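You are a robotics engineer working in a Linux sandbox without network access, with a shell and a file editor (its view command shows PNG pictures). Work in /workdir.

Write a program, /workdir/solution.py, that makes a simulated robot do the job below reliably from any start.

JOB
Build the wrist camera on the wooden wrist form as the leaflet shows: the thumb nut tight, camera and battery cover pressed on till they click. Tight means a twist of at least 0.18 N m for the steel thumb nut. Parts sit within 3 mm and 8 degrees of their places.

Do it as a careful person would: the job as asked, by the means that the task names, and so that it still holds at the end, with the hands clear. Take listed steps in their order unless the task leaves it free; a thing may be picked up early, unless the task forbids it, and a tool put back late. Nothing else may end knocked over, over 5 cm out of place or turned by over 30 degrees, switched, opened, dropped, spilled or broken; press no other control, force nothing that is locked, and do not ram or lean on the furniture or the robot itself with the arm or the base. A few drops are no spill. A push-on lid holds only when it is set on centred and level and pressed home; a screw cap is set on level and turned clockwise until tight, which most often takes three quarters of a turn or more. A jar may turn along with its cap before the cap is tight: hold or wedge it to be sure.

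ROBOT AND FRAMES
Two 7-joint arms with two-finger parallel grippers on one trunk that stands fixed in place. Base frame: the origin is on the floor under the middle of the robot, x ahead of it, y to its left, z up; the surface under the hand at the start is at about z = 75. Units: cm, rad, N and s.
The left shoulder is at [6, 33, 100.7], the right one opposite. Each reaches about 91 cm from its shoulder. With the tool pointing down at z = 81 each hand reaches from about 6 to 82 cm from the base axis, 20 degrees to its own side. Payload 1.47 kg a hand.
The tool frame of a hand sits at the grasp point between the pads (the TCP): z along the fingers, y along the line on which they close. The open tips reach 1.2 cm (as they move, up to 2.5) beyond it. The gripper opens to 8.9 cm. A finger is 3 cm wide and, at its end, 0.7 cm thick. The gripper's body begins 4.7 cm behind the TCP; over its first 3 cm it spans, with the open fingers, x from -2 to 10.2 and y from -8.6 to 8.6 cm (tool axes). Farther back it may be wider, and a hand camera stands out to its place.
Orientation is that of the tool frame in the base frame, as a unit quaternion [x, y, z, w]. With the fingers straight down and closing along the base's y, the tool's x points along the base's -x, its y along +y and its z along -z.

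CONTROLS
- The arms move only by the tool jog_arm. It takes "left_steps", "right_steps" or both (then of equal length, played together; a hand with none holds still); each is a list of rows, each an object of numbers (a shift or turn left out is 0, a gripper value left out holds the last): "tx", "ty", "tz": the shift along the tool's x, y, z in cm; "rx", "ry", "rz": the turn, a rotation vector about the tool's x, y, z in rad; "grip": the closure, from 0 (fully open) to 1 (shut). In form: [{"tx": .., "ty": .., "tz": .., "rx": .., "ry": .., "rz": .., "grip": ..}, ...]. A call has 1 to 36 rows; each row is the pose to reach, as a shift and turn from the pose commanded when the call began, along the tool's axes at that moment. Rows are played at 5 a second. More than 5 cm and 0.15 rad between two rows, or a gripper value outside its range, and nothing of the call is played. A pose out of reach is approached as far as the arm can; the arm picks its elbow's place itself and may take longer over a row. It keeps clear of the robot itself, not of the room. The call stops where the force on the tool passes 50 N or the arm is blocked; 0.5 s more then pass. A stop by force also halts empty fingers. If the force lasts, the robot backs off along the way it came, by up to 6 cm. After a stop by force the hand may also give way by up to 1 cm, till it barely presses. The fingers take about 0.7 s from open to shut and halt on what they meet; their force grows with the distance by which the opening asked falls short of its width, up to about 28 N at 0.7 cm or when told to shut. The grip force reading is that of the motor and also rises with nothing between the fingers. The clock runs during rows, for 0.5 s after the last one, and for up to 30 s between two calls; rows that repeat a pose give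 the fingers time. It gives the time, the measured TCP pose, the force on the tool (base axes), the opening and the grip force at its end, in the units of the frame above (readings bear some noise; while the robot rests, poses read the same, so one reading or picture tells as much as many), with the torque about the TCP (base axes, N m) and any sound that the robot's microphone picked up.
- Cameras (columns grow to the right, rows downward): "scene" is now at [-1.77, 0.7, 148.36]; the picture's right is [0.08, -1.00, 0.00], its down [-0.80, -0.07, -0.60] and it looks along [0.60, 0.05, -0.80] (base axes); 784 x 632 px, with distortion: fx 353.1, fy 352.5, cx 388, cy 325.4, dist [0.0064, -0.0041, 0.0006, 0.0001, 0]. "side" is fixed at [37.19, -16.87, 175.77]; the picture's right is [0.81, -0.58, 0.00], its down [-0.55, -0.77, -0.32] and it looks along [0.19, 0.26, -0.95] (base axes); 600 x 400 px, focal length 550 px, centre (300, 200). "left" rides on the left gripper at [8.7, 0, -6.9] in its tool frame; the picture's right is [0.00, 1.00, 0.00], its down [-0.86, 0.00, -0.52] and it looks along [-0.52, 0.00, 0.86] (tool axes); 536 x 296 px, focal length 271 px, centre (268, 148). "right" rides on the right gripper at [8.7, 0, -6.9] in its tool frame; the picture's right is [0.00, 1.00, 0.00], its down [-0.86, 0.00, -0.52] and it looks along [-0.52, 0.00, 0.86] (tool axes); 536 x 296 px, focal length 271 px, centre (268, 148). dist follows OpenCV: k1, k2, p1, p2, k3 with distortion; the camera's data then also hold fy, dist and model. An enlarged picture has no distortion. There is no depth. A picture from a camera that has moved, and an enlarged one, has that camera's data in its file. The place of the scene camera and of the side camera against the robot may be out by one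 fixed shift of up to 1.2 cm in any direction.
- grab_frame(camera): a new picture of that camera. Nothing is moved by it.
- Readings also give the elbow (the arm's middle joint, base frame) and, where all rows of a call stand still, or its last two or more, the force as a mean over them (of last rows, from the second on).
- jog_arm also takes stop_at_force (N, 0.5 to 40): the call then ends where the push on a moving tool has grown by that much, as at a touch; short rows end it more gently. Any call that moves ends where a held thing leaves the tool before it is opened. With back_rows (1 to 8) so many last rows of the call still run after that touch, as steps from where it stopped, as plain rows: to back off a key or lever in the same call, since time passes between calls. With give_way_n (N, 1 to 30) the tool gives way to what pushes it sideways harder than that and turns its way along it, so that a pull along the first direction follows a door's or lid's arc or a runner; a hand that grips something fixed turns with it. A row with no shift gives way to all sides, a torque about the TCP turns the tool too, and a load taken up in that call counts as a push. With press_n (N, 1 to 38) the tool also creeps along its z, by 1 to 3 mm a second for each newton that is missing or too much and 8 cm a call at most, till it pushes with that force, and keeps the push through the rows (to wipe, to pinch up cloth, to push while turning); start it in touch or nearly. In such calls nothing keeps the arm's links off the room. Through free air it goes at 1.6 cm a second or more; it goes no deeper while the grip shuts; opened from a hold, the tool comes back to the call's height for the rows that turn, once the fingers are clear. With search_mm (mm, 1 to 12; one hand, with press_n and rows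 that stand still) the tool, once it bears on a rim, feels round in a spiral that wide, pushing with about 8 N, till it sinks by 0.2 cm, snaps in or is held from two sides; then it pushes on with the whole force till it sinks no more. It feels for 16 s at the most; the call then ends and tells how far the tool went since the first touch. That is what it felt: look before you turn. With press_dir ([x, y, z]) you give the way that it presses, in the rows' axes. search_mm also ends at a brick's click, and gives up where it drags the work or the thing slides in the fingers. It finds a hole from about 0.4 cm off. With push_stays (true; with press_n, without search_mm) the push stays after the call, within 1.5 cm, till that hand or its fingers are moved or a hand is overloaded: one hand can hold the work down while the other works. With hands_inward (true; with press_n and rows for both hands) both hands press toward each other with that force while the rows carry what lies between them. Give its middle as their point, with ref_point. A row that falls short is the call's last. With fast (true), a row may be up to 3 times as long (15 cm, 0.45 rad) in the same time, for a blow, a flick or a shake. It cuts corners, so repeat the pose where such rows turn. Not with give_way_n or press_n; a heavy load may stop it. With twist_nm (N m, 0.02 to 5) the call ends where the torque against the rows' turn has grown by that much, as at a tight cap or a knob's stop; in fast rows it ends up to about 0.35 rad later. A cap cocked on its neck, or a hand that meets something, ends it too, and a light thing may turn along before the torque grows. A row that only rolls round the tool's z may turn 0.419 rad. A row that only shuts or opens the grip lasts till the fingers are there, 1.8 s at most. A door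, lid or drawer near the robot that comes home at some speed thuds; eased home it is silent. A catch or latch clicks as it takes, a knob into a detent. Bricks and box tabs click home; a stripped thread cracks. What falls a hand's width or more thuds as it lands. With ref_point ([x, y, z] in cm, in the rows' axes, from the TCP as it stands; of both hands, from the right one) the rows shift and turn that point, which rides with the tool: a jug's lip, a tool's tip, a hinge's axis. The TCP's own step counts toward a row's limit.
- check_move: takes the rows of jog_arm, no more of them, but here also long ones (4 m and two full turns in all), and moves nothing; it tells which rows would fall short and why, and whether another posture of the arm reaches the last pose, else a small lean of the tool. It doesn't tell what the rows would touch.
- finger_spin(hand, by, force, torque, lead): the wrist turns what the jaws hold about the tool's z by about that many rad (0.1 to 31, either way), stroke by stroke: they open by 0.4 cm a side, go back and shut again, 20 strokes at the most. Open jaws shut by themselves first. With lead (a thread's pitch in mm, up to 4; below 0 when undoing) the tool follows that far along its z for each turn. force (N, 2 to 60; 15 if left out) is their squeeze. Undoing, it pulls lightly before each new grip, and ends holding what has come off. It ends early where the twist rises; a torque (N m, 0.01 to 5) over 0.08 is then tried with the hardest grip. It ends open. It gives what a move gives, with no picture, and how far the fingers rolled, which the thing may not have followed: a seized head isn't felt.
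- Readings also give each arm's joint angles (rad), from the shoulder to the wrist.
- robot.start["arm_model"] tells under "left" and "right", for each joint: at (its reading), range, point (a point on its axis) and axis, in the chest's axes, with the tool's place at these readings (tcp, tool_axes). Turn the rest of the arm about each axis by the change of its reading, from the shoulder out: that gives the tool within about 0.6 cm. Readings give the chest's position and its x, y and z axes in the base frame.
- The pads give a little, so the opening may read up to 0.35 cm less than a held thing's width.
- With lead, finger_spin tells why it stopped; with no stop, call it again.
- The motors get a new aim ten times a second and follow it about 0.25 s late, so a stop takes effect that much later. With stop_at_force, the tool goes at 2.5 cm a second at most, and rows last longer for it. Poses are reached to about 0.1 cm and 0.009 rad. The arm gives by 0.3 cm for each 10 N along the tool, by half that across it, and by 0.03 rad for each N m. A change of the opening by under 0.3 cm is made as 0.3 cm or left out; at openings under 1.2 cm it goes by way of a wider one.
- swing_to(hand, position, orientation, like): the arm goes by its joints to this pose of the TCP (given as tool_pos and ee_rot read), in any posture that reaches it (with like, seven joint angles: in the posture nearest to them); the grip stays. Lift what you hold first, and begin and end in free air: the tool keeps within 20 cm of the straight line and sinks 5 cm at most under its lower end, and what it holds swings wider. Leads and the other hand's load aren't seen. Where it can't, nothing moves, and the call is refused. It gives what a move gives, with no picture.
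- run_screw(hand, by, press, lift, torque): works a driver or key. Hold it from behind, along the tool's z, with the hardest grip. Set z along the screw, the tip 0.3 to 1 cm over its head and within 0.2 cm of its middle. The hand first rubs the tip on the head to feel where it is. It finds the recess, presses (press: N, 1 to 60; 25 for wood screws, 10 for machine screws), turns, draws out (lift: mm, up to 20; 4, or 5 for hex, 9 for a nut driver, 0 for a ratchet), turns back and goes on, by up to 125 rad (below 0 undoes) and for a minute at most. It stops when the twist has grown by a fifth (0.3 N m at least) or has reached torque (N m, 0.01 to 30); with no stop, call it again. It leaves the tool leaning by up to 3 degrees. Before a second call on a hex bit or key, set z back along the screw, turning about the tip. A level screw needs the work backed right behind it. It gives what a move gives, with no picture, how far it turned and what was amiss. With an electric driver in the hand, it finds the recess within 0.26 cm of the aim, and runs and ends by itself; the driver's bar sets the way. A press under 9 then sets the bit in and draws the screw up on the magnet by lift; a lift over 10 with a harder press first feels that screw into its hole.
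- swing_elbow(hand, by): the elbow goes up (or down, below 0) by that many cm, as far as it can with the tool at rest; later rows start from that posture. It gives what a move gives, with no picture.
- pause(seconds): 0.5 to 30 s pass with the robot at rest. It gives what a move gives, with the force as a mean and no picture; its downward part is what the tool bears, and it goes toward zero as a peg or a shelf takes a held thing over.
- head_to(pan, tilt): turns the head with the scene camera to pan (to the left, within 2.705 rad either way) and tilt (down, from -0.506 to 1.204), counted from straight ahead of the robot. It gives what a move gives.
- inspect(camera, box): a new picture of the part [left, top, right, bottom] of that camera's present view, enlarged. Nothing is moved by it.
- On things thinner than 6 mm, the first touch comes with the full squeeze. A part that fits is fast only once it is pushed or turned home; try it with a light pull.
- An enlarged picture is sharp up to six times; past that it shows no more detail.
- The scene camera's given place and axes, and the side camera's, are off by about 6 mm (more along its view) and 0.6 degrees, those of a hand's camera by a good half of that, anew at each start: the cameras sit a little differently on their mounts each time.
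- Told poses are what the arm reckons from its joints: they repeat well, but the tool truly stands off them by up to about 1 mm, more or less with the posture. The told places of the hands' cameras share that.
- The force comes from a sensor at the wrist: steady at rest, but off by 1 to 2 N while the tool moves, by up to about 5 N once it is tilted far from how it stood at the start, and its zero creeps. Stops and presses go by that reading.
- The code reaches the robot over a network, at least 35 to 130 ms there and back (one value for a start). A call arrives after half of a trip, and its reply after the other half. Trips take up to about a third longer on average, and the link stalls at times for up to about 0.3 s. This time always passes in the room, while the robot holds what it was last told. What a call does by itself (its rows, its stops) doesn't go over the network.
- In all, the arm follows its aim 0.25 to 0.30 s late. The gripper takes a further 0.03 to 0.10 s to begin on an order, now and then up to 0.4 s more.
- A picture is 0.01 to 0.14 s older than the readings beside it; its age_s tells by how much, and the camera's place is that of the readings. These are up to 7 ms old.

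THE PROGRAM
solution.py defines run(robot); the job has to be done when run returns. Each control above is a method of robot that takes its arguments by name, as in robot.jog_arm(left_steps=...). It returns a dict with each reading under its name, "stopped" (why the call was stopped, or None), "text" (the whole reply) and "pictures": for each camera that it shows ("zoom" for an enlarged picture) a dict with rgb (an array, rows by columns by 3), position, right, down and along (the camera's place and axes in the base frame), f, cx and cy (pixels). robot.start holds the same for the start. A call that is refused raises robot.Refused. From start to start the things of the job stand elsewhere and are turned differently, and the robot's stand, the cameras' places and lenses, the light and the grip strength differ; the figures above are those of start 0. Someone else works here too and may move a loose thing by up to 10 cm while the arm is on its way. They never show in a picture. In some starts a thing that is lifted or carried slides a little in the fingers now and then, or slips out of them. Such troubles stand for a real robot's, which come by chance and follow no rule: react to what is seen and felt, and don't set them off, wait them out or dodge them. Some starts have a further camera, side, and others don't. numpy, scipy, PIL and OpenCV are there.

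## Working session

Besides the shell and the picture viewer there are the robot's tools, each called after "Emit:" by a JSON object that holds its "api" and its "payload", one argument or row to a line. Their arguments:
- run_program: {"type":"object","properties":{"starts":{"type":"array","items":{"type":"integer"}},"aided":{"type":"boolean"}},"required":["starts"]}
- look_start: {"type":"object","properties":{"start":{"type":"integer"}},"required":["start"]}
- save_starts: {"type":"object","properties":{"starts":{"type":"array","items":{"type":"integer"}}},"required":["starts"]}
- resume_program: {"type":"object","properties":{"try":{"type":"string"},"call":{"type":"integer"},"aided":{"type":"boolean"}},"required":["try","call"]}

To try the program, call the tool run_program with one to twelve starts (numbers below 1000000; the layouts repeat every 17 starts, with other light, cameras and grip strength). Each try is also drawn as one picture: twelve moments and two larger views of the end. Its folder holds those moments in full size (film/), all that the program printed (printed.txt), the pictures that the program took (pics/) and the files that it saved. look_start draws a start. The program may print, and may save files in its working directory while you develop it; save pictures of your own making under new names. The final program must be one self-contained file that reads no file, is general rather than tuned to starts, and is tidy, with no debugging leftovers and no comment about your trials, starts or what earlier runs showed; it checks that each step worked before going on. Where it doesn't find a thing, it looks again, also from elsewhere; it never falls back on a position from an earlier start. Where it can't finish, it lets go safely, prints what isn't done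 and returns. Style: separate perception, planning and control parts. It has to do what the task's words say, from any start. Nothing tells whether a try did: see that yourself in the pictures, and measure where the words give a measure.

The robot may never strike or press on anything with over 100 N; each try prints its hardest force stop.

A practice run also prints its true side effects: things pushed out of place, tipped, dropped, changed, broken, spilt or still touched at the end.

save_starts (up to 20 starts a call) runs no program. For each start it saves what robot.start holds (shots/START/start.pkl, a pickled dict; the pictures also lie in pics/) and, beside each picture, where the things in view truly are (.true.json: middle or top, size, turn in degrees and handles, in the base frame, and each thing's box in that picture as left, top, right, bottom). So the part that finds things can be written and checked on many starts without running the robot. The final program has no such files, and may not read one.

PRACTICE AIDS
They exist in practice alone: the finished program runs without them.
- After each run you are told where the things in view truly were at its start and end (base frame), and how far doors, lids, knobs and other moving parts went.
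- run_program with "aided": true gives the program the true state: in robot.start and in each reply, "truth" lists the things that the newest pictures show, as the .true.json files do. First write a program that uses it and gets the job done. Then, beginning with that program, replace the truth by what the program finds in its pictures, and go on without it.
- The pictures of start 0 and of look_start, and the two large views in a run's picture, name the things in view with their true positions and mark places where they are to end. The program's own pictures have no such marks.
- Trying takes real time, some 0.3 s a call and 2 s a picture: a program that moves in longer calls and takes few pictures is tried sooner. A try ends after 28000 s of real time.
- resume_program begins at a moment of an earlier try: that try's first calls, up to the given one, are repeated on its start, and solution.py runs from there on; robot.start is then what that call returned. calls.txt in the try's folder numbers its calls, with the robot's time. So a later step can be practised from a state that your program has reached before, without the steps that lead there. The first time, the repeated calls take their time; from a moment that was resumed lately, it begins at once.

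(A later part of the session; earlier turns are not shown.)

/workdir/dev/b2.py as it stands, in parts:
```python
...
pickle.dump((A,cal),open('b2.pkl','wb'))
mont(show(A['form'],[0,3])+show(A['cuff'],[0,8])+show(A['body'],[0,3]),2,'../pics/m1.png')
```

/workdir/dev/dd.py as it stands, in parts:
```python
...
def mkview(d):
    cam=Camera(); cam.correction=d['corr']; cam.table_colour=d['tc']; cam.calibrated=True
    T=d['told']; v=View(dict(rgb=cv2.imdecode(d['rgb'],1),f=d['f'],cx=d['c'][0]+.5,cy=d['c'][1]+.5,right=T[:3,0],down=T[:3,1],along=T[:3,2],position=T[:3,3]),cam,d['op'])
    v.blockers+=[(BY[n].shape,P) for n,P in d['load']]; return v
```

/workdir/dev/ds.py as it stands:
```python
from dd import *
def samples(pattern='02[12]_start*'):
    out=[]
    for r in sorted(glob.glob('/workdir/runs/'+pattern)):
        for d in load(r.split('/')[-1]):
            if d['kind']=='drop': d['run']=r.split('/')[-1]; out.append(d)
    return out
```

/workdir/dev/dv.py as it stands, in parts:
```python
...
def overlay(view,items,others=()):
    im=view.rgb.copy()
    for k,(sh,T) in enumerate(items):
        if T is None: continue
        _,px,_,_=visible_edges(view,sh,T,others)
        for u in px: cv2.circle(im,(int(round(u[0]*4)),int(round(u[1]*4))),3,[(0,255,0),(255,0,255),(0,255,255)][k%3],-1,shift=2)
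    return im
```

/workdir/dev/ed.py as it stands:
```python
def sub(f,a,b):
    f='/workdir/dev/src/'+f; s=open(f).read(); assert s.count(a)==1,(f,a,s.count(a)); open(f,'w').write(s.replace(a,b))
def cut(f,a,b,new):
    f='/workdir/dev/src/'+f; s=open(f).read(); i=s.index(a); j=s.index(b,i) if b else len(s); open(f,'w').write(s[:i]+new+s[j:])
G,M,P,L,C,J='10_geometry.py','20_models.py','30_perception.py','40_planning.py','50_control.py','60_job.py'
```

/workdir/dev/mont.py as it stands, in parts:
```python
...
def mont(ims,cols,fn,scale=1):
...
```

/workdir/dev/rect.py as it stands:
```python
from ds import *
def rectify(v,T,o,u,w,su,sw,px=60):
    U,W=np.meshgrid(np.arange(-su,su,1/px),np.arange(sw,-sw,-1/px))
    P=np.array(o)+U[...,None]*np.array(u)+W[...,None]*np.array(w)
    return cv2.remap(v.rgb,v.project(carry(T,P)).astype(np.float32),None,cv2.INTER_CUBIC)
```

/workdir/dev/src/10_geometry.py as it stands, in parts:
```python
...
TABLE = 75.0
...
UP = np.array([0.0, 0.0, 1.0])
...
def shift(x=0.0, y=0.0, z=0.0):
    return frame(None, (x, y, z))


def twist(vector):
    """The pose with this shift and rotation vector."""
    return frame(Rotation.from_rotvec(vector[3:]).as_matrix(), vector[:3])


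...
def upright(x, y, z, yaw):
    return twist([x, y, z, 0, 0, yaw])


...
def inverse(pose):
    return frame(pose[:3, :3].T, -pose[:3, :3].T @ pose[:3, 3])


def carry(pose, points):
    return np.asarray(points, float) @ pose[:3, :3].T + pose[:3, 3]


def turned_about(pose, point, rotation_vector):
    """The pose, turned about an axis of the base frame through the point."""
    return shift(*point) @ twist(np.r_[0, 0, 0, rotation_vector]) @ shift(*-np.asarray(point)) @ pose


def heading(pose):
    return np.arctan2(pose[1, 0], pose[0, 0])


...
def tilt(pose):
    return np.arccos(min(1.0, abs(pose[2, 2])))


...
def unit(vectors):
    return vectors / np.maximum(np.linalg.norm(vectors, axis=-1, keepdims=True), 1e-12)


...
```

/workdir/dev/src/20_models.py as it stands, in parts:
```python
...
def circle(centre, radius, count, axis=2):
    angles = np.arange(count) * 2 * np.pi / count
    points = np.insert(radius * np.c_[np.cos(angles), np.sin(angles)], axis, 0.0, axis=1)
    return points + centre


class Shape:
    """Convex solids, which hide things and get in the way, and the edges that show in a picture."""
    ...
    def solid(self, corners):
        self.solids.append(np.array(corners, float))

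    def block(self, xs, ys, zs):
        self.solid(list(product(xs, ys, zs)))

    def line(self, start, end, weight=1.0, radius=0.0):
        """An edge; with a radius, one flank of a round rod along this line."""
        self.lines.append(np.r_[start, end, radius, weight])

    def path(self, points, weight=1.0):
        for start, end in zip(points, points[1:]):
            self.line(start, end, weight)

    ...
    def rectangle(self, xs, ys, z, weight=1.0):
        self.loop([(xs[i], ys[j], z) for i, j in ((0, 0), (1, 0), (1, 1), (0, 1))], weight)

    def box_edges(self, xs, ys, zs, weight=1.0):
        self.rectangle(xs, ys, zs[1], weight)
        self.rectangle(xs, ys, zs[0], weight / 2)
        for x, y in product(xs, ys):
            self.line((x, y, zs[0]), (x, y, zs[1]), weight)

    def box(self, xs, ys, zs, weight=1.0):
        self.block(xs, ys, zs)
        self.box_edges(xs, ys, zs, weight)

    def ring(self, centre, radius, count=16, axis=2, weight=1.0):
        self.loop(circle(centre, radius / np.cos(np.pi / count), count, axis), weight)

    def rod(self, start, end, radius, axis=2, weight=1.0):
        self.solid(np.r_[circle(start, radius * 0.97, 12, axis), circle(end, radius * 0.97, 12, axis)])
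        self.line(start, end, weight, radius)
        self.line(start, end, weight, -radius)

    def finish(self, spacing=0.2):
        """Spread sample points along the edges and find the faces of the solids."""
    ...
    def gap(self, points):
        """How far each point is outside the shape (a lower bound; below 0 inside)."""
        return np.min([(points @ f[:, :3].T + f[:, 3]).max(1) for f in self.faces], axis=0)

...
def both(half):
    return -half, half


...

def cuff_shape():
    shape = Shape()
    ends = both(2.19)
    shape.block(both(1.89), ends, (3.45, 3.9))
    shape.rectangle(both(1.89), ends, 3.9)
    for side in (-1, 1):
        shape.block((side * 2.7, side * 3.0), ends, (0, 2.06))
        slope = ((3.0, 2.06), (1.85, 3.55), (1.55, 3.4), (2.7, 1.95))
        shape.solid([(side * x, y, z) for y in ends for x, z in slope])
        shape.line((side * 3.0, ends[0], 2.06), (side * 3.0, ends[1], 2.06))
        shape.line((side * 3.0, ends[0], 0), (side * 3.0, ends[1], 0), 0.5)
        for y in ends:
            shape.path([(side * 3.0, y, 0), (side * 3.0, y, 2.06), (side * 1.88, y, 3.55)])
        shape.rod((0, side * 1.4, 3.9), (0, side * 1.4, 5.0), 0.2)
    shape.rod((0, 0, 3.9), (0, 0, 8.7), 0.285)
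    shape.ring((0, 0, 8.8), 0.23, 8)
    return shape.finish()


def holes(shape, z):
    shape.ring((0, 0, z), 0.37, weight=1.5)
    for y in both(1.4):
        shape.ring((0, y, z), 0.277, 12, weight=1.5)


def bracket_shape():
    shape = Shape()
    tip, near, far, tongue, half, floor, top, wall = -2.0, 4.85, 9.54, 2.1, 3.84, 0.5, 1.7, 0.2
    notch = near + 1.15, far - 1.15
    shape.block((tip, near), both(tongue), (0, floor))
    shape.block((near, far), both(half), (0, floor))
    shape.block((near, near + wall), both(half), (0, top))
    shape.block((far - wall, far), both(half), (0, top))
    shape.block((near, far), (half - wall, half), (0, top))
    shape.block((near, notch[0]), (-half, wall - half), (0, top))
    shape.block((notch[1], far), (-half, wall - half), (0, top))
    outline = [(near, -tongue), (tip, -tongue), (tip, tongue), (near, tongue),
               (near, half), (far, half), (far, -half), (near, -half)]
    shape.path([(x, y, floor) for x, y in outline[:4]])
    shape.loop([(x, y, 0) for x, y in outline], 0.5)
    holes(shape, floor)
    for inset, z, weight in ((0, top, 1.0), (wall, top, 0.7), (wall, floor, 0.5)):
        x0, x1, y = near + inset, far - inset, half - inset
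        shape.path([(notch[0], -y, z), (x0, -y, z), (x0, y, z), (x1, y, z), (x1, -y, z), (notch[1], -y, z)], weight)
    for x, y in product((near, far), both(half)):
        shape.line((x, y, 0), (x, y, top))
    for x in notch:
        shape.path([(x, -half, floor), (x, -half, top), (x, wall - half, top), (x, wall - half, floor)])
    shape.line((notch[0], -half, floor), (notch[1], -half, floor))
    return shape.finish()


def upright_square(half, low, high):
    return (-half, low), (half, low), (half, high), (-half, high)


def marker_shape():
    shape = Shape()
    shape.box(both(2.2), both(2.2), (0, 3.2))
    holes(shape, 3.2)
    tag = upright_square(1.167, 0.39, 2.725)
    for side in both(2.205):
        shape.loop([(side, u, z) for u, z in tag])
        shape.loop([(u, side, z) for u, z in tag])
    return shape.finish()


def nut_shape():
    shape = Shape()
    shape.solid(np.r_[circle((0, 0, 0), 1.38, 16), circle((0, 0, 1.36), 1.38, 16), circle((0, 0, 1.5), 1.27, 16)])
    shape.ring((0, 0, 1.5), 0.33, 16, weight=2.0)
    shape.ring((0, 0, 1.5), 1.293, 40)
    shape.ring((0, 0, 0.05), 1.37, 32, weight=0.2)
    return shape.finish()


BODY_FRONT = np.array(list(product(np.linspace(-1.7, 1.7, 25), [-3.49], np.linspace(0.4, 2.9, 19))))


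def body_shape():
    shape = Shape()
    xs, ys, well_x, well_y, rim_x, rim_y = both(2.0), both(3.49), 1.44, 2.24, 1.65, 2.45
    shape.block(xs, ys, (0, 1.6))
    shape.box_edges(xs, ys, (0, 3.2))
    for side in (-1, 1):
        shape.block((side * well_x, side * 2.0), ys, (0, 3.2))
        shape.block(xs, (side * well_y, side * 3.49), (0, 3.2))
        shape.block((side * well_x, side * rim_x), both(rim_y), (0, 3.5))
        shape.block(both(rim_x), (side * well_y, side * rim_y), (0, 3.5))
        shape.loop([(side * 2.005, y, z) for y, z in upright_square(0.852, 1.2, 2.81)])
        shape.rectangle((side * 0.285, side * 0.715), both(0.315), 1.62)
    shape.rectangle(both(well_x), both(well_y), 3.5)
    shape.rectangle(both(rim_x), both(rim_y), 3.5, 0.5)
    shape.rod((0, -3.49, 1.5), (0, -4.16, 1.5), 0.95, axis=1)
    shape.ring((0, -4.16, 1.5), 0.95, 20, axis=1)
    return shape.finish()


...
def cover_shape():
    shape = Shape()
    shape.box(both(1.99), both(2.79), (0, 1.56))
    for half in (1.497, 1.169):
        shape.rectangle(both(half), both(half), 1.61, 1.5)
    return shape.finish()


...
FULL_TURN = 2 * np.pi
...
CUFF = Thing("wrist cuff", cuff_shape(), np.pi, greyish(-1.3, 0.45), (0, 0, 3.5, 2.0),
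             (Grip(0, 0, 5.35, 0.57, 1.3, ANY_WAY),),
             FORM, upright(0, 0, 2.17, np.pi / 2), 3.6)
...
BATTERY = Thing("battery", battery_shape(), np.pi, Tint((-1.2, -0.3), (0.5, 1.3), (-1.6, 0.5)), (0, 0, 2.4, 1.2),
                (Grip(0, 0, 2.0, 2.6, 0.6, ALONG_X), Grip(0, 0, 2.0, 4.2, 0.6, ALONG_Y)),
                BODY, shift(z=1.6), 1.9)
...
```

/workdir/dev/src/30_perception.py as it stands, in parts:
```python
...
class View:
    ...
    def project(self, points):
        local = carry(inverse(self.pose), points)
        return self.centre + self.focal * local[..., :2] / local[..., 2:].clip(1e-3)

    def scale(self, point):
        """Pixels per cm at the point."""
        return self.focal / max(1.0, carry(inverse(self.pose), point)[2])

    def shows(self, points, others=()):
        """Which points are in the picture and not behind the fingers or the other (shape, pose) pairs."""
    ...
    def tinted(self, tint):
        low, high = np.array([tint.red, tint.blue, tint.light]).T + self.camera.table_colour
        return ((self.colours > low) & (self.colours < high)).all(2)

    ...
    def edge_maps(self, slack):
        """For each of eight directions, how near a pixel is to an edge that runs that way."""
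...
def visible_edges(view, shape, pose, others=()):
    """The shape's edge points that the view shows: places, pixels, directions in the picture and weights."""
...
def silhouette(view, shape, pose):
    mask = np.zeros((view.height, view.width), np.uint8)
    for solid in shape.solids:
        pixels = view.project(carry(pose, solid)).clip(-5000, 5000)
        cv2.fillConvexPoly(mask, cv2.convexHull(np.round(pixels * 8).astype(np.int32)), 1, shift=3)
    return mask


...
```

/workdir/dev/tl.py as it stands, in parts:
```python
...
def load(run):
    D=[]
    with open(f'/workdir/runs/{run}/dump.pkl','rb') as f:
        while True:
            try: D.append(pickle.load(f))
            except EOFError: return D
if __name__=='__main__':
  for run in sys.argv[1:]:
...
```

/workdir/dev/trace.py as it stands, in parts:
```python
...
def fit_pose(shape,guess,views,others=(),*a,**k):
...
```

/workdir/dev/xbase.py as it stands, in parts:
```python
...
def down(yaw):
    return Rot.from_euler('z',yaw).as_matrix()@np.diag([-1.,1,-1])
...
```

View /workdir/pics/m1.png

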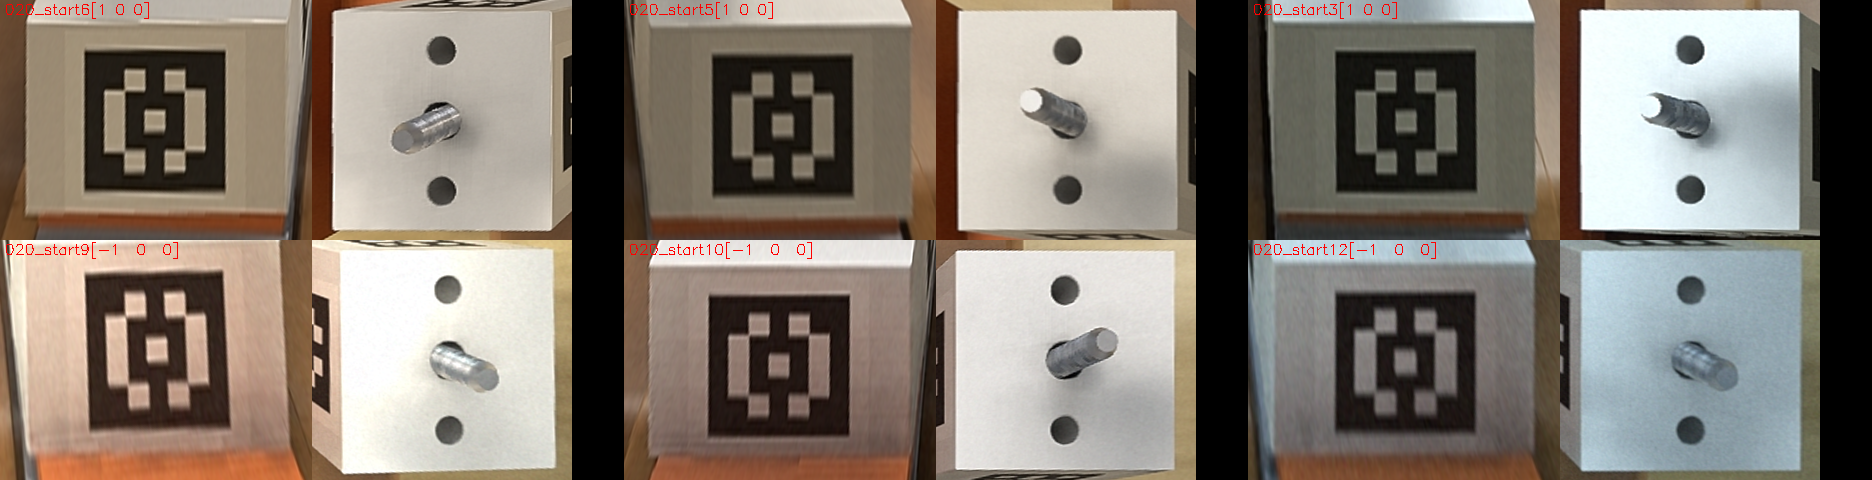

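```bash
cd /workdir/dev; cp -r src src_v20; python3 - <<'E'
from ed import *
# ---------- geometry
sub(G,'''def heading(pose):''','''def turned_down(direction):
    """The least turn that brings a direction straight down."""
    axis = np.cross(direction, -UP)
    axis = unit(axis) if np.linalg.norm(axis) > 1e-6 else np.array([0.0, 1.0, 0.0])
    return twist(np.r_[0, 0, 0, axis * np.arccos(np.clip(-unit(np.array(direction, float))[2], -1, 1))])


def lattice(*ranges):
    return np.stack(np.meshgrid(*ranges, indexing="ij"), -1).reshape(-1, len(ranges))


def heading(pose):''')
sub(G,'''    return np.arccos(min(1.0, abs(pose[2, 2])))''','''    return np.arccos(np.clip(pose[2, 2], -1, 1))''')
# ---------- models
cut(M,'def cuff_shape','def holes','''def cuff_shape():
    shape = Shape()
    ends = both(2.19)
    shape.block(both(1.89), ends, (3.45, 3.9))
    shape.rectangle(both(1.89), ends, 3.9)
    for side in (-1, 1):
        shape.block((side * 2.66, side * 3.0), ends, (0, 2.06))
        slope = ((3.0, 2.06), (1.85, 3.55), (1.5, 3.4), (2.66, 1.95))
        shape.solid([(side * x, y, z) for y in ends for x, z in slope])
        shape.line((side * 3.0, ends[0], 2.06), (side * 3.0, ends[1], 2.06))
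        for x in (2.66, 3.0):
            shape.line((side * x, ends[0], 0), (side * x, ends[1], 0), 0.5)
        for y in ends:
            shape.path([(side * 3.0, y, 0), (side * 3.0, y, 2.06), (side * 1.88, y, 3.55)])
            shape.path([(side * x, y, z) for x, z in ((2.66, 0), (2.66, 1.95), (1.5, 3.4), (0, 3.4))], 0.3)
        shape.rod((0, side * 1.4, 3.9), (0, side * 1.4, 5.0), 0.2)
    shape.rod((0, 0, 3.9), (0, 0, 8.7), 0.285)
    shape.ring((0, 0, 8.8), 0.23, 8)
    return shape.finish()


''')
sub(M,'''    holes(shape, floor)
''','''    holes(shape, floor)
    holes(shape, 0)
''')
sub(M,'''    holes(shape, 3.2)
''','''    holes(shape, 3.2)
    holes(shape, 0)
''')
sub(M,'upright_square(1.167, 0.39, 2.725)','upright_square(1.167, 0.433, 2.767)')
cut(M,'def nut_shape','def body_shape','''def nut_shape():
    shape = Shape()
    shape.solid(np.r_[circle((0, 0, 0.5), 1.27, 16), circle((0, 0, 0.64), 1.38, 16),
                      circle((0, 0, 1.36), 1.38, 16), circle((0, 0, 1.5), 1.27, 16)])
    shape.solid(np.r_[circle((0, 0, 0), 0.98, 16), circle((0, 0, 0.5), 0.98, 16)])
    for z in (0, 1.5):
        shape.ring((0, 0, z), 0.33, 16, weight=2.0)
    shape.ring((0, 0, 1.5), 1.293, 40)
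    shape.ring((0, 0, 0.5), 1.293, 40)
    shape.ring((0, 0, 0), 1.0, 32)
    return shape.finish()


''')
sub(M,'''    shape.box(both(1.99), both(2.79), (0, 1.56))
''','''    xs, ys = both(1.99), both(2.79)
    shape.block(xs, ys, (1.25, 1.56))
    shape.box_edges(xs, ys, (0, 1.56))
    for side in (-1, 1):
        shape.block((side * 1.7, side * 1.99), ys, (0, 1.25))
        shape.block(xs, (side * 2.5, side * 2.79), (0, 1.25))
    shape.box_edges(both(1.7), both(2.5), (0, 1.25), 0.7)
''')
E
cat > hunt.py <<'E'
from rect import *
def turns(thing, spacing):
    """Turns of the thing about its middle that cover all the ways in which it may lie, this far apart."""
    yaws = np.arange(0, FULL_TURN, 0.75 / min(thing.shape.radius, 4.0))
    for polar in np.arange(0, np.pi + 0.01, spacing):
        count = max(1, round(thing.period * np.sin(polar) / spacing))
        for azimuth, yaw in product(np.arange(count) * thing.period / count, yaws):
            if np.sin(polar) > 0.01 or yaw <= thing.period:
                yield upright(0, 0, 0, yaw) @ twist([0, 0, 0, 0, polar, 0]) @ upright(0, 0, 0, azimuth) @ shift(*-thing.shape.middle)
def sweep2(shape, poses, shifts, views, others, slack):
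    centre = carry(poses[0], shape.middle)
    slides = [np.round(view.project(centre + shifts) - view.project(centre)).astype(int) for view in views]
    maps = [view.edge_maps(max(1.2, slack * view.scale(centre))) for view in views]
    ranked = []
    for pose in poses:
        scores, total = np.zeros(len(shifts)), 0.0
        for view, slide, near in zip(views, slides, maps):
            _, pixels, along, weights = (a[::2] for a in visible_edges(view, shape, pose, others))
            direction = np.round(np.arctan2(along[:, 0], -along[:, 1]) * 8 / np.pi).astype(int) % 8
            at = (np.round(pixels).astype(int) + slide[:, None]).clip(0, (view.width - 1, view.height - 1))
            scores += near[direction, at[..., 1], at[..., 0]] @ weights
            total += weights.sum()
        if total > 0.06 * shape.weights.sum() * len(views):
            ranked.append((scores.max() / total, shift(*shifts[scores.argmax()]) @ pose))
    return sorted(ranked, key=lambda e: -e[0])
FREE=(1.,1.,1.,.3,.3,.3)
def fill(thing,pose,views):
    a=b=0
    for v in views:
        m=silhouette(v,thing.shape,pose)>0; a+=v.tinted(thing.tint)[m].sum(); b+=m.sum()
    return a/max(b,1)
def pin(thing,place,views,others,spacing,keep):
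    r=0.25*thing.shape.radius+0.7; g=np.linspace(-r,r,7)
    R=sweep2(thing.shape,[shift(*place)@t for t in turns(thing,spacing)],lattice(g,g,g),views,others,r/3*.7)
    out=[]
    for k,(s,p) in enumerate(R[:keep]):
        f=fit_pose(thing.shape,p,views,others,FREE,(0.7,0.5,0.35,0.25,0.15,0.1)); out.append((f.support,k,f))
    return sorted(out,key=lambda e:-e[0])
def vs(d):
    V=[mkview(v) for v in d['views']]; n=len(V)//2; c=np.array([d['truth'][d['name']]['centre']])
    return V[:n],[v for v in V[n:] if v.shows(c)[0]]
def job(i):
    d=S[i]; th=BY[d['name']]; t=d['truth'][d['name']]; W,V=vs(d)
    if len(V)<2: return f'{i} few views',None
    others=[(BY[n].shape,T) for n,T in d['poses'].items()]
    place=np.array(t['centre'])+np.random.default_rng(i).normal(0,.4,3); s=f"{i} {th.name.split()[-1]} tilt{t['tilt']} V{len(V)}"
    best=None
    for sp,keep in((np.pi/2,10),(np.pi/6,30)):
        t0=time.time(); o=pin(th,place,V,others,sp,keep)
        if not o: continue
        _,k,f=o[0]
        if best is None or f.support>best.support: best=f
        alt=next((x[0] for x in o if abs(tilt(x[2].pose)-tilt(f.pose))>.4),0)
        s+=f" | sup {f.support:.2f} rank{k} alt {alt:.2f} tilt{np.degrees(tilt(f.pose)):.0f} err{np.linalg.norm(carry(f.pose,th.shape.middle)-t['centre']):.2f} fill{fill(th,f.pose,V):.2f} {time.time()-t0:.0f}s"
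    return s,best.pose
if __name__=='__main__':
    import multiprocessing as mp,os
    cv2.setNumThreads(1); S=samples()
    with mp.Pool(os.cpu_count()) as p: R=p.map(job,range(len(S)),1)
    for s,_ in R: print(s)
    pickle.dump([r[1] for r in R],open('hunt.pkl','wb'))
E
nproc; export OMP_NUM_THREADS=1 OPENBLAS_NUM_THREADS=1; time python3 hunt.py
```

```text
2
0 nut tilt180 V5 | sup 0.76 rank0 alt 0.70 tilt3 err0.38 fill0.84 1s | sup 0.76 rank4 alt 0.70 tilt3 err0.38 fill0.84 3s
1 cuff tilt112 V5 | sup 0.28 rank1 alt 0.21 tilt89 err0.68 fill0.84 4s | sup 0.44 rank7 alt 0.39 tilt152 err2.33 fill0.80 19s
2 battery tilt180 V3 | sup 0.89 rank7 alt 0.83 tilt1 err0.15 fill0.87 1s | sup 0.89 rank8 alt 0.83 tilt1 err0.15 fill0.87 6s
3 bracket tilt0 V5 | sup 0.79 rank2 alt 0.70 tilt179 err1.18 fill0.70 7s | sup 0.79 rank3 alt 0.70 tilt179 err1.18 fill0.70 42s
4 block tilt90 V4 | sup 0.87 rank0 alt 0.00 tilt89 err0.13 fill0.74 3s | sup 0.87 rank0 alt 0.39 tilt89 err0.13 fill0.74 13s
5 nut tilt0 V5 | sup 0.91 rank0 alt 0.46 tilt0 err0.12 fill0.87 1s | sup 0.91 rank13 alt 0.46 tilt1 err0.13 fill0.87 3s
6 nut tilt90 V3 | sup 0.76 rank0 alt 0.56 tilt88 err0.09 fill0.62 1s | sup 0.76 rank0 alt 0.60 tilt88 err0.09 fill0.62 2s
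7 cuff tilt90 V3 | sup 0.71 rank0 alt 0.33 tilt90 err0.20 fill0.91 2s | sup 0.71 rank0 alt 0.32 tilt90 err0.20 fill0.91 11s
8 body tilt90 V4 | sup 0.79 rank0 alt 0.45 tilt90 err0.09 fill0.83 5s | sup 0.79 rank0 alt 0.45 tilt90 err0.09 fill0.83 27s
9 block tilt0 V5 | sup 0.87 rank1 alt 0.86 tilt1 err0.16 fill0.91 3s | sup 0.87 rank1 alt 0.86 tilt1 err0.16 fill0.91 13s
10 bracket tilt0 V5 | sup 0.63 rank0 alt 0.61 tilt3 err0.21 fill0.94 6s | sup 0.63 rank0 alt 0.61 tilt3 err0.21 fill0.94 36s
11 bracket tilt0 V5 | sup 0.67 rank0 alt 0.57 tilt1 err0.27 fill0.76 6s | sup 0.67 rank0 alt 0.57 tilt1 err0.27 fill0.76 39s
12 body tilt90 V5 | sup 0.74 rank2 alt 0.40 tilt91 err0.17 fill0.76 6s | sup 0.74 rank2 alt 0.46 tilt91 err0.17 fill0.76 34s
13 block tilt0 V4 | sup 0.91 rank0 alt 0.89 tilt0 err0.19 fill0.73 2s | sup 0.91 rank0 alt 0.89 tilt0 err0.19 fill0.73 10s
14 nut tilt0 V5 | sup 0.91 rank0 alt 0.46 tilt0 err0.13 fill0.84 1s | sup 0.91 rank2 alt 0.46 tilt1 err0.13 fill0.85 3s
15 cover tilt180 V4 | sup 0.87 rank0 alt 0.47 tilt179 err0.11 fill0.94 2s | sup 0.87 rank0 alt 0.53 tilt179 err0.11 fill0.94 10s
16 battery tilt90 V3 | sup 0.87 rank1 alt 0.72 tilt90 err0.16 fill0.74 1s | sup 0.87 rank1 alt 0.72 tilt90 err0.16 fill0.74 4s
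17 block tilt0 V5 | sup 0.92 rank3 alt 0.90 tilt1 err0.26 fill0.92 3s | sup 0.92 rank3 alt 0.90 tilt1 err0.26 fill0.92 14s
18 cover tilt180 V5 | sup 0.87 rank0 alt 0.45 tilt179 err0.14 fill0.92 3s | sup 0.87 rank0 alt 0.52 tilt179 err0.14 fill0.92 14s
19 cover tilt0 V4 | sup 0.92 rank0 alt 0.62 tilt0 err0.14 fill0.90 3s | sup 0.92 rank0 alt 0.62 tilt0 err0.14 fill0.90 13s
20 body tilt0 V5 | sup 0.88 rank0 alt 0.80 tilt0 err0.16 fill0.81 7s | sup 0.88 rank0 alt 0.80 tilt0 err0.16 fill0.81 41s
21 battery tilt81 V5 | sup 0.59 rank0 alt 0.39 tilt80 err0.24 fill0.77 2s | sup 0.59 rank0 alt 0.50 tilt80 err0.24 fill0.77 8s
22 cover tilt0 V5 | sup 0.91 rank1 alt 0.59 tilt0 err0.11 fill0.93 3s | sup 0.91 rank1 alt 0.59 tilt0 err0.11 fill0.93 14s
23 cuff tilt58 V5 | sup 0.34 rank0 alt 0.31 tilt83 err1.38 fill0.80 3s | sup 0.79 rank0 alt 0.42 tilt59 err0.15 fill0.92 19s
24 bracket tilt12 V4 | sup 0.50 rank0 alt 0.42 tilt5 err0.41 fill0.64 5s | sup 0.50 rank0 alt 0.42 tilt5 err0.41 fill0.64 30s
25 nut tilt0 V4 | sup 0.78 rank0 alt 0.43 tilt1 err0.14 fill0.80 1s | sup 0.79 rank9 alt 0.66 tilt1 err0.13 fill0.80 2s
26 body tilt180 V4 | sup 0.78 rank0 alt 0.41 tilt179 err0.19 fill0.90 4s | sup 0.78 rank0 alt 0.41 tilt179 err0.19 fill0.90 24s
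27 cover tilt0 V5 | sup 0.92 rank1 alt 0.60 tilt1 err0.17 fill0.95 2s | sup 0.92 rank1 alt 0.60 tilt1 err0.17 fill0.95 12s
28 battery tilt90 V5 | sup 0.91 rank0 alt 0.74 tilt88 err0.18 fill0.60 2s | sup 0.91 rank25 alt 0.74 tilt88 err0.18 fill0.60 9s
29 cover tilt180 V4 | sup 0.75 rank0 alt 0.46 tilt179 err0.14 fill0.86 2s | sup 0.75 rank0 alt 0.51 tilt179 err0.14 fill0.86 12s
30 cuff tilt23 V5 | sup 0.38 rank0 alt 0.29 tilt7 err0.36 fill0.87 4s | sup 0.75 rank1 alt 0.30 tilt23 err0.18 fill0.95 19s
31 bracket tilt39 V5 | sup 0.31 rank2 alt 0.25 tilt91 err3.56 fill0.57 5s | sup 0.50 rank0 alt 0.42 tilt148 err0.81 fill0.94 36s
32 body tilt0 V4 | sup 0.73 rank0 alt 0.63 tilt0 err0.60 fill0.83 4s | sup 0.73 rank0 alt 0.63 tilt0 err0.60 fill0.83 25s
33 cover tilt162 V4 | sup 0.64 rank1 alt 0.44 tilt165 err0.24 fill0.91 2s | sup 0.66 rank0 alt 0.55 tilt158 err0.22 fill0.93 11s
34 nut tilt180 V5 | sup 0.67 rank0 alt 0.65 tilt8 err0.10 fill0.85 1s | sup 0.68 rank11 alt 0.65 tilt11 err0.14 fill0.85 4s
35 body tilt0 V5 | sup 0.84 rank0 alt 0.62 tilt0 err0.08 fill0.83 7s | sup 0.84 rank0 alt 0.62 tilt0 err0.08 fill0.83 43s
36 battery tilt0 V5 | sup 0.75 rank2 alt 0.74 tilt1 err0.06 fill0.74 2s | sup 0.75 rank2 alt 0.74 tilt1 err0.06 fill0.74 9s
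37 cover tilt0 V5 | sup 0.85 rank0 alt 0.55 tilt0 err0.16 fill0.94 3s | sup 0.85 rank0 alt 0.55 tilt0 err0.16 fill0.94 16s
38 cover tilt180 V4 | sup 0.74 rank0 alt 0.49 tilt179 err0.20 fill0.92 3s | sup 0.74 rank0 alt 0.55 tilt179 err0.20 fill0.92 14s
39 nut tilt180 V5 | sup 0.69 rank0 alt 0.63 tilt7 err0.20 fill0.81 1s | sup 0.69 rank17 alt 0.65 tilt11 err0.21 fill0.81 3s
40 body tilt0 V5 | sup 0.81 rank0 alt 0.75 tilt0 err0.13 fill0.80 7s | sup 0.81 rank0 alt 0.75 tilt0 err0.13 fill0.80 40s
41 cover tilt180 V3 | sup 0.82 rank0 alt 0.49 tilt179 err0.17 fill0.91 2s | sup 0.82 rank0 alt 0.53 tilt179 err0.17 fill0.91 8s
real	7m19.509s
user	13m58.596s
sys	0m1.568s
```

```bash
cd /workdir/dev; cat > show.py <<'E'
from hunt import *
S=samples(); R=pickle.load(open('hunt.pkl','rb')); ims=[]
for i in map(int,sys.argv[1:]):
    d=S[i]; V=vs(d)[1]; others=[(BY[n].shape,T) for n,T in d['poses'].items()]
    for v in (V[0],V[len(V)//2],V[-1]):
        im=overlay(v,[(BY[d['name']].shape,R[i])],others); cv2.putText(im,str(i),(4,14),0,.5,(255,255,0),1); ims.append(im[:,60:476])
mont(ims,6 if len(ims)>9 else 3,'../pics/m1.png',.8 if len(ims)>9 else 1)
E
python3 show.py 0 34 1 3 10 24 31 21
```

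```text
(no output)
```

View /workdir/pics/m1.png

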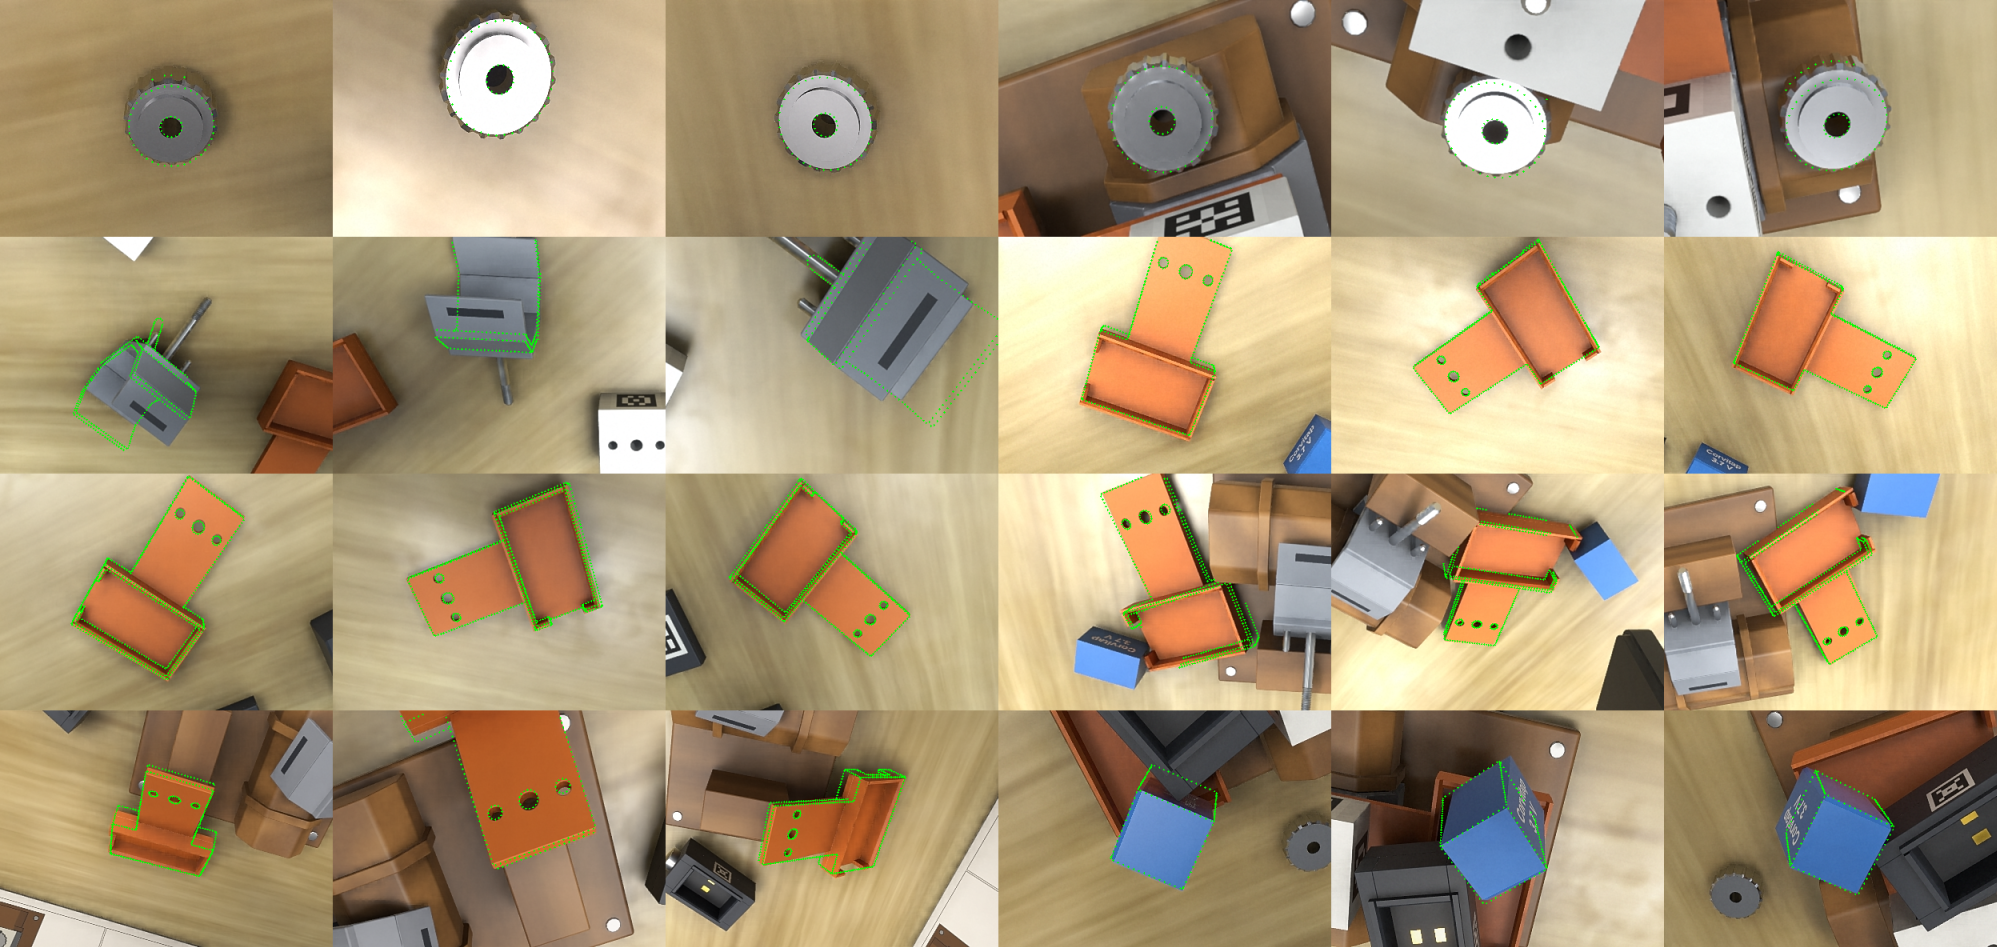

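```bash
cd /workdir/dev; python3 - <<'E'
s=open('hunt.py').read()
a=s.index('def sweep2'); b=s.index('def vs(d)')
s=s[:a]+'''import copy
@lru_cache(None)
def sparse(shape): return copy.copy(shape).finish(0.6)
CH=.35
def sweep2(shape, poses, shifts, views, others, slack):
    centre = carry(poses[0], shape.middle)
    slides = [np.round(view.project(centre + shifts) - view.project(centre)).astype(int) for view in views]
    maps = [view.edge_maps(max(1.2, slack * view.scale(centre))) for view in views]
    ranked = []
    for pose in poses:
        scores = np.zeros(len(shifts))
        for view, slide, near in zip(views, slides, maps):
            _, pixels, along, weights = visible_edges(view, sparse(shape), pose, others)
            direction = np.round(np.arctan2(along[:, 0], -along[:, 1]) * 8 / np.pi).astype(int) % 8
            at = (np.round(pixels).astype(int) + slide[:, None]).clip(0, (view.width - 1, view.height - 1))
            scores += (near[direction, at[..., 1], at[..., 0]]-CH) @ weights
        ranked.append((scores.max(), shift(*shifts[scores.argmax()]) @ pose))
    return sorted(ranked, key=lambda e: -e[0])
FREE=(1.,1.,1.,.3,.3,.3)
def fill(thing,pose,views):
    a=b=0
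    for v in views:
        m=silhouette(v,thing.shape,pose)>0; a+=v.tinted(thing.tint)[m].sum(); b+=m.sum()
    return a/max(b,1)
def sunk(shape,pose,others):
    p=carry(pose,sparse(shape).points)
    return -min([p[:,2].min()-TABLE]+[s.gap(carry(inverse(T),p)).min() for s,T in others])
def merit(shape,f,views,others): return (f.support-.35)*f.seen/len(views)/(1+(max(0,sunk(shape,f.pose,others)-.15)/.3)**2)
def pin(thing,place,views,others,spacing,keep):
    shape=thing.shape
    r=0.25*shape.radius+0.7; g=np.linspace(-r,r,7)
    R=sweep2(shape,[shift(*place)@t for t in turns(thing,spacing)],lattice(g,g,g),views,others,r/3*.7)
    out=[]
    for k,(s,p) in enumerate(R[:keep]):
        f=fit_pose(shape,p,views,others,FREE,(0.7,0.5,0.35,0.25,0.15,0.1)); out.append((merit(shape,f,views,others),k,f))
    out=sorted(out,key=lambda e:-e[0])
    for m,k,f in list(out[:2]):
        c=carry(f.pose,shape.middle)
        for d in np.r_[np.eye(6),-np.eye(6)]*(.3,.3,.3,.15,.15,.15):
            f2=fit_pose(shape,shift(*d[:3])@turned_about(f.pose,c,d[3:]),views,others,FREE,(0.35,0.25,0.18,0.12,0.1)); out.append((merit(shape,f2,views,others),k+100,f2))
    return sorted(out,key=lambda e:-e[0])
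'''+s[b:]
s=s.replace("_,k,f=o[0]","m,k,f=o[0]").replace("if best is None or f.support>best.support: best=f","if best is None or m>bm: best,bm=f,m").replace("sup {f.support:.2f} rank{k}","sup {f.support:.2f} m{m:.2f} rank{k}")
s=s.replace("R=p.map(job,range(len(S)),1)","I=list(map(int,sys.argv[1:])) or range(len(S)); R=p.map(job,I,1)").replace("pickle.dump([r[1] for r in R],","pickle.dump(dict(zip(I,[r[1] for r in R])),")
open('hunt.py','w').write(s)
E
export OMP_NUM_THREADS=1 OPENBLAS_NUM_THREADS=1; time python3 hunt.py 0 34 39 25 6 1 3 10 24 31 21 32 33 23
```

```text
0 nut tilt180 V5 | sup 0.70 m0.21 rank100 alt 0.10 tilt177 err0.20 fill0.84 2s | sup 0.70 m0.21 rank108 alt 0.09 tilt177 err0.19 fill0.84 4s
34 nut tilt180 V5 | sup 0.65 m0.18 rank100 alt 0.14 tilt176 err0.16 fill0.85 3s | sup 0.65 m0.18 rank102 alt 0.14 tilt176 err0.15 fill0.85 6s
39 nut tilt180 V5 | sup 0.64 m0.17 rank100 alt 0.15 tilt178 err0.09 fill0.81 3s | sup 0.65 m0.17 rank6 alt 0.14 tilt175 err0.06 fill0.80 5s
25 nut tilt0 V4 | sup 0.78 m0.20 rank101 alt 0.06 tilt1 err0.14 fill0.80 2s | sup 0.79 m0.20 rank113 alt 0.07 tilt1 err0.14 fill0.80 3s
6 nut tilt90 V3 | sup 0.76 m0.19 rank100 alt 0.12 tilt88 err0.09 fill0.62 2s | sup 0.76 m0.19 rank100 alt 0.12 tilt88 err0.09 fill0.62 3s
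1 cuff tilt112 V5 | sup 0.31 m-0.00 rank101 alt -0.01 tilt92 err1.00 fill0.87 5s | sup 0.48 m0.06 rank101 alt -0.00 tilt114 err0.24 fill0.93 15s
3 bracket tilt0 V5 | sup 0.81 m0.31 rank100 alt 0.01 tilt0 err0.06 fill0.70 9s | sup 0.81 m0.31 rank100 alt 0.01 tilt0 err0.06 fill0.70 37s
10 bracket tilt0 V5 | sup 0.77 m0.28 rank100 alt 0.02 tilt1 err0.08 fill0.94 7s | sup 0.77 m0.28 rank100 alt 0.02 tilt1 err0.08 fill0.94 31s
24 bracket tilt12 V4 | sup 0.64 m0.02 rank100 alt 0.00 tilt10 err0.26 fill0.67 7s | sup 0.64 m0.02 rank100 alt 0.00 tilt10 err0.26 fill0.67 28s
31 bracket tilt39 V5 | sup 0.23 m-0.00 rank100 alt -0.02 tilt6 err3.44 fill0.48 9s | sup 0.62 m0.12 rank100 alt 0.07 tilt41 err0.23 fill0.97 33s
21 battery tilt81 V5 | sup 0.84 m0.26 rank102 alt 0.05 tilt80 err0.08 fill0.78 4s | sup 0.84 m0.26 rank108 alt 0.09 tilt80 err0.08 fill0.78 10s
32 body tilt0 V4 | sup 0.73 m0.26 rank100 alt 0.02 tilt0 err0.60 fill0.83 6s | sup 0.73 m0.26 rank100 alt 0.00 tilt0 err0.60 fill0.83 21s
33 cover tilt162 V4 | sup 0.71 m0.13 rank103 alt 0.00 tilt160 err0.22 fill0.93 4s | sup 0.71 m0.13 rank109 alt 0.01 tilt160 err0.22 fill0.93 10s
23 cuff tilt58 V5 | sup 0.40 m0.01 rank100 alt 0.00 tilt76 err1.37 fill0.82 5s | sup 0.79 m0.24 rank100 alt 0.00 tilt59 err0.15 fill0.92 17s
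real	2m31.165s
user	4m49.632s
sys	0m0.634s
```

```bash
cd /workdir/dev; python3 - <<'E'
from hunt import *
S=samples(); R=pickle.load(open('hunt.pkl','rb')); ims=[]
d=S[1]; V=vs(d)[1]
ims+=[overlay(v,[(CUFF.shape,R[1])]) for v in V[:4]]
d=S[7]; V=vs(d)[1]; T=pin(CUFF,np.array(d['truth']['wrist cuff']['centre']),V,[],np.pi/2,5)[0][2].pose
ims+=[overlay(v,[(CUFF.shape,T)]) for v in V[:1]]
s=np.sign(T[2,1]); im=rectify(V[0],T,(0,2.19*s,2),(1,0,0),(0,0,1),3.3,2.4,60); 
for x in np.arange(-3,3.1,.5): cv2.line(im,(int((x+3.3)*60),0),(int((x+3.3)*60),8),(255,0,0))
for z in np.arange(0,4.1,.5): cv2.line(im,(0,int((4.4-z)*60)),(8,int((4.4-z)*60)),(255,0,0))
ims.append(cv2.resize(im,None,fx=1,fy=1))
for i in (2,16,28):
    d=S[i]; V=vs(d)[1]; T=pin(BATTERY,np.array(d['truth']['battery']['centre']),V,[],np.pi/2,5)[0][2].pose
    c=[(unit(carry(inverse(T),v.pose[:3,3])-(0,0,1.35))@(n,0,0),n,v) for v in V for n in(-1,1)]
    _,n,v=max(c,key=lambda e:e[0]); im=rectify(v,T,(1.3*n,0,1.35),(0,n,0),(0,0,1),2.3,1.5,90)
    for x in np.arange(-2,2.1,.5): cv2.line(im,(int((x+2.3)*90),0),(int((x+2.3)*90),8),(255,0,0))
    for z in np.arange(0,2.8,.5): cv2.line(im,(0,int((2.85-z)*90)),(8,int((2.85-z)*90)),(255,0,0))
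    ims.append(im)
mont(ims,3,'../pics/m1.png',1.15)
E
```

```text
(no output)
```

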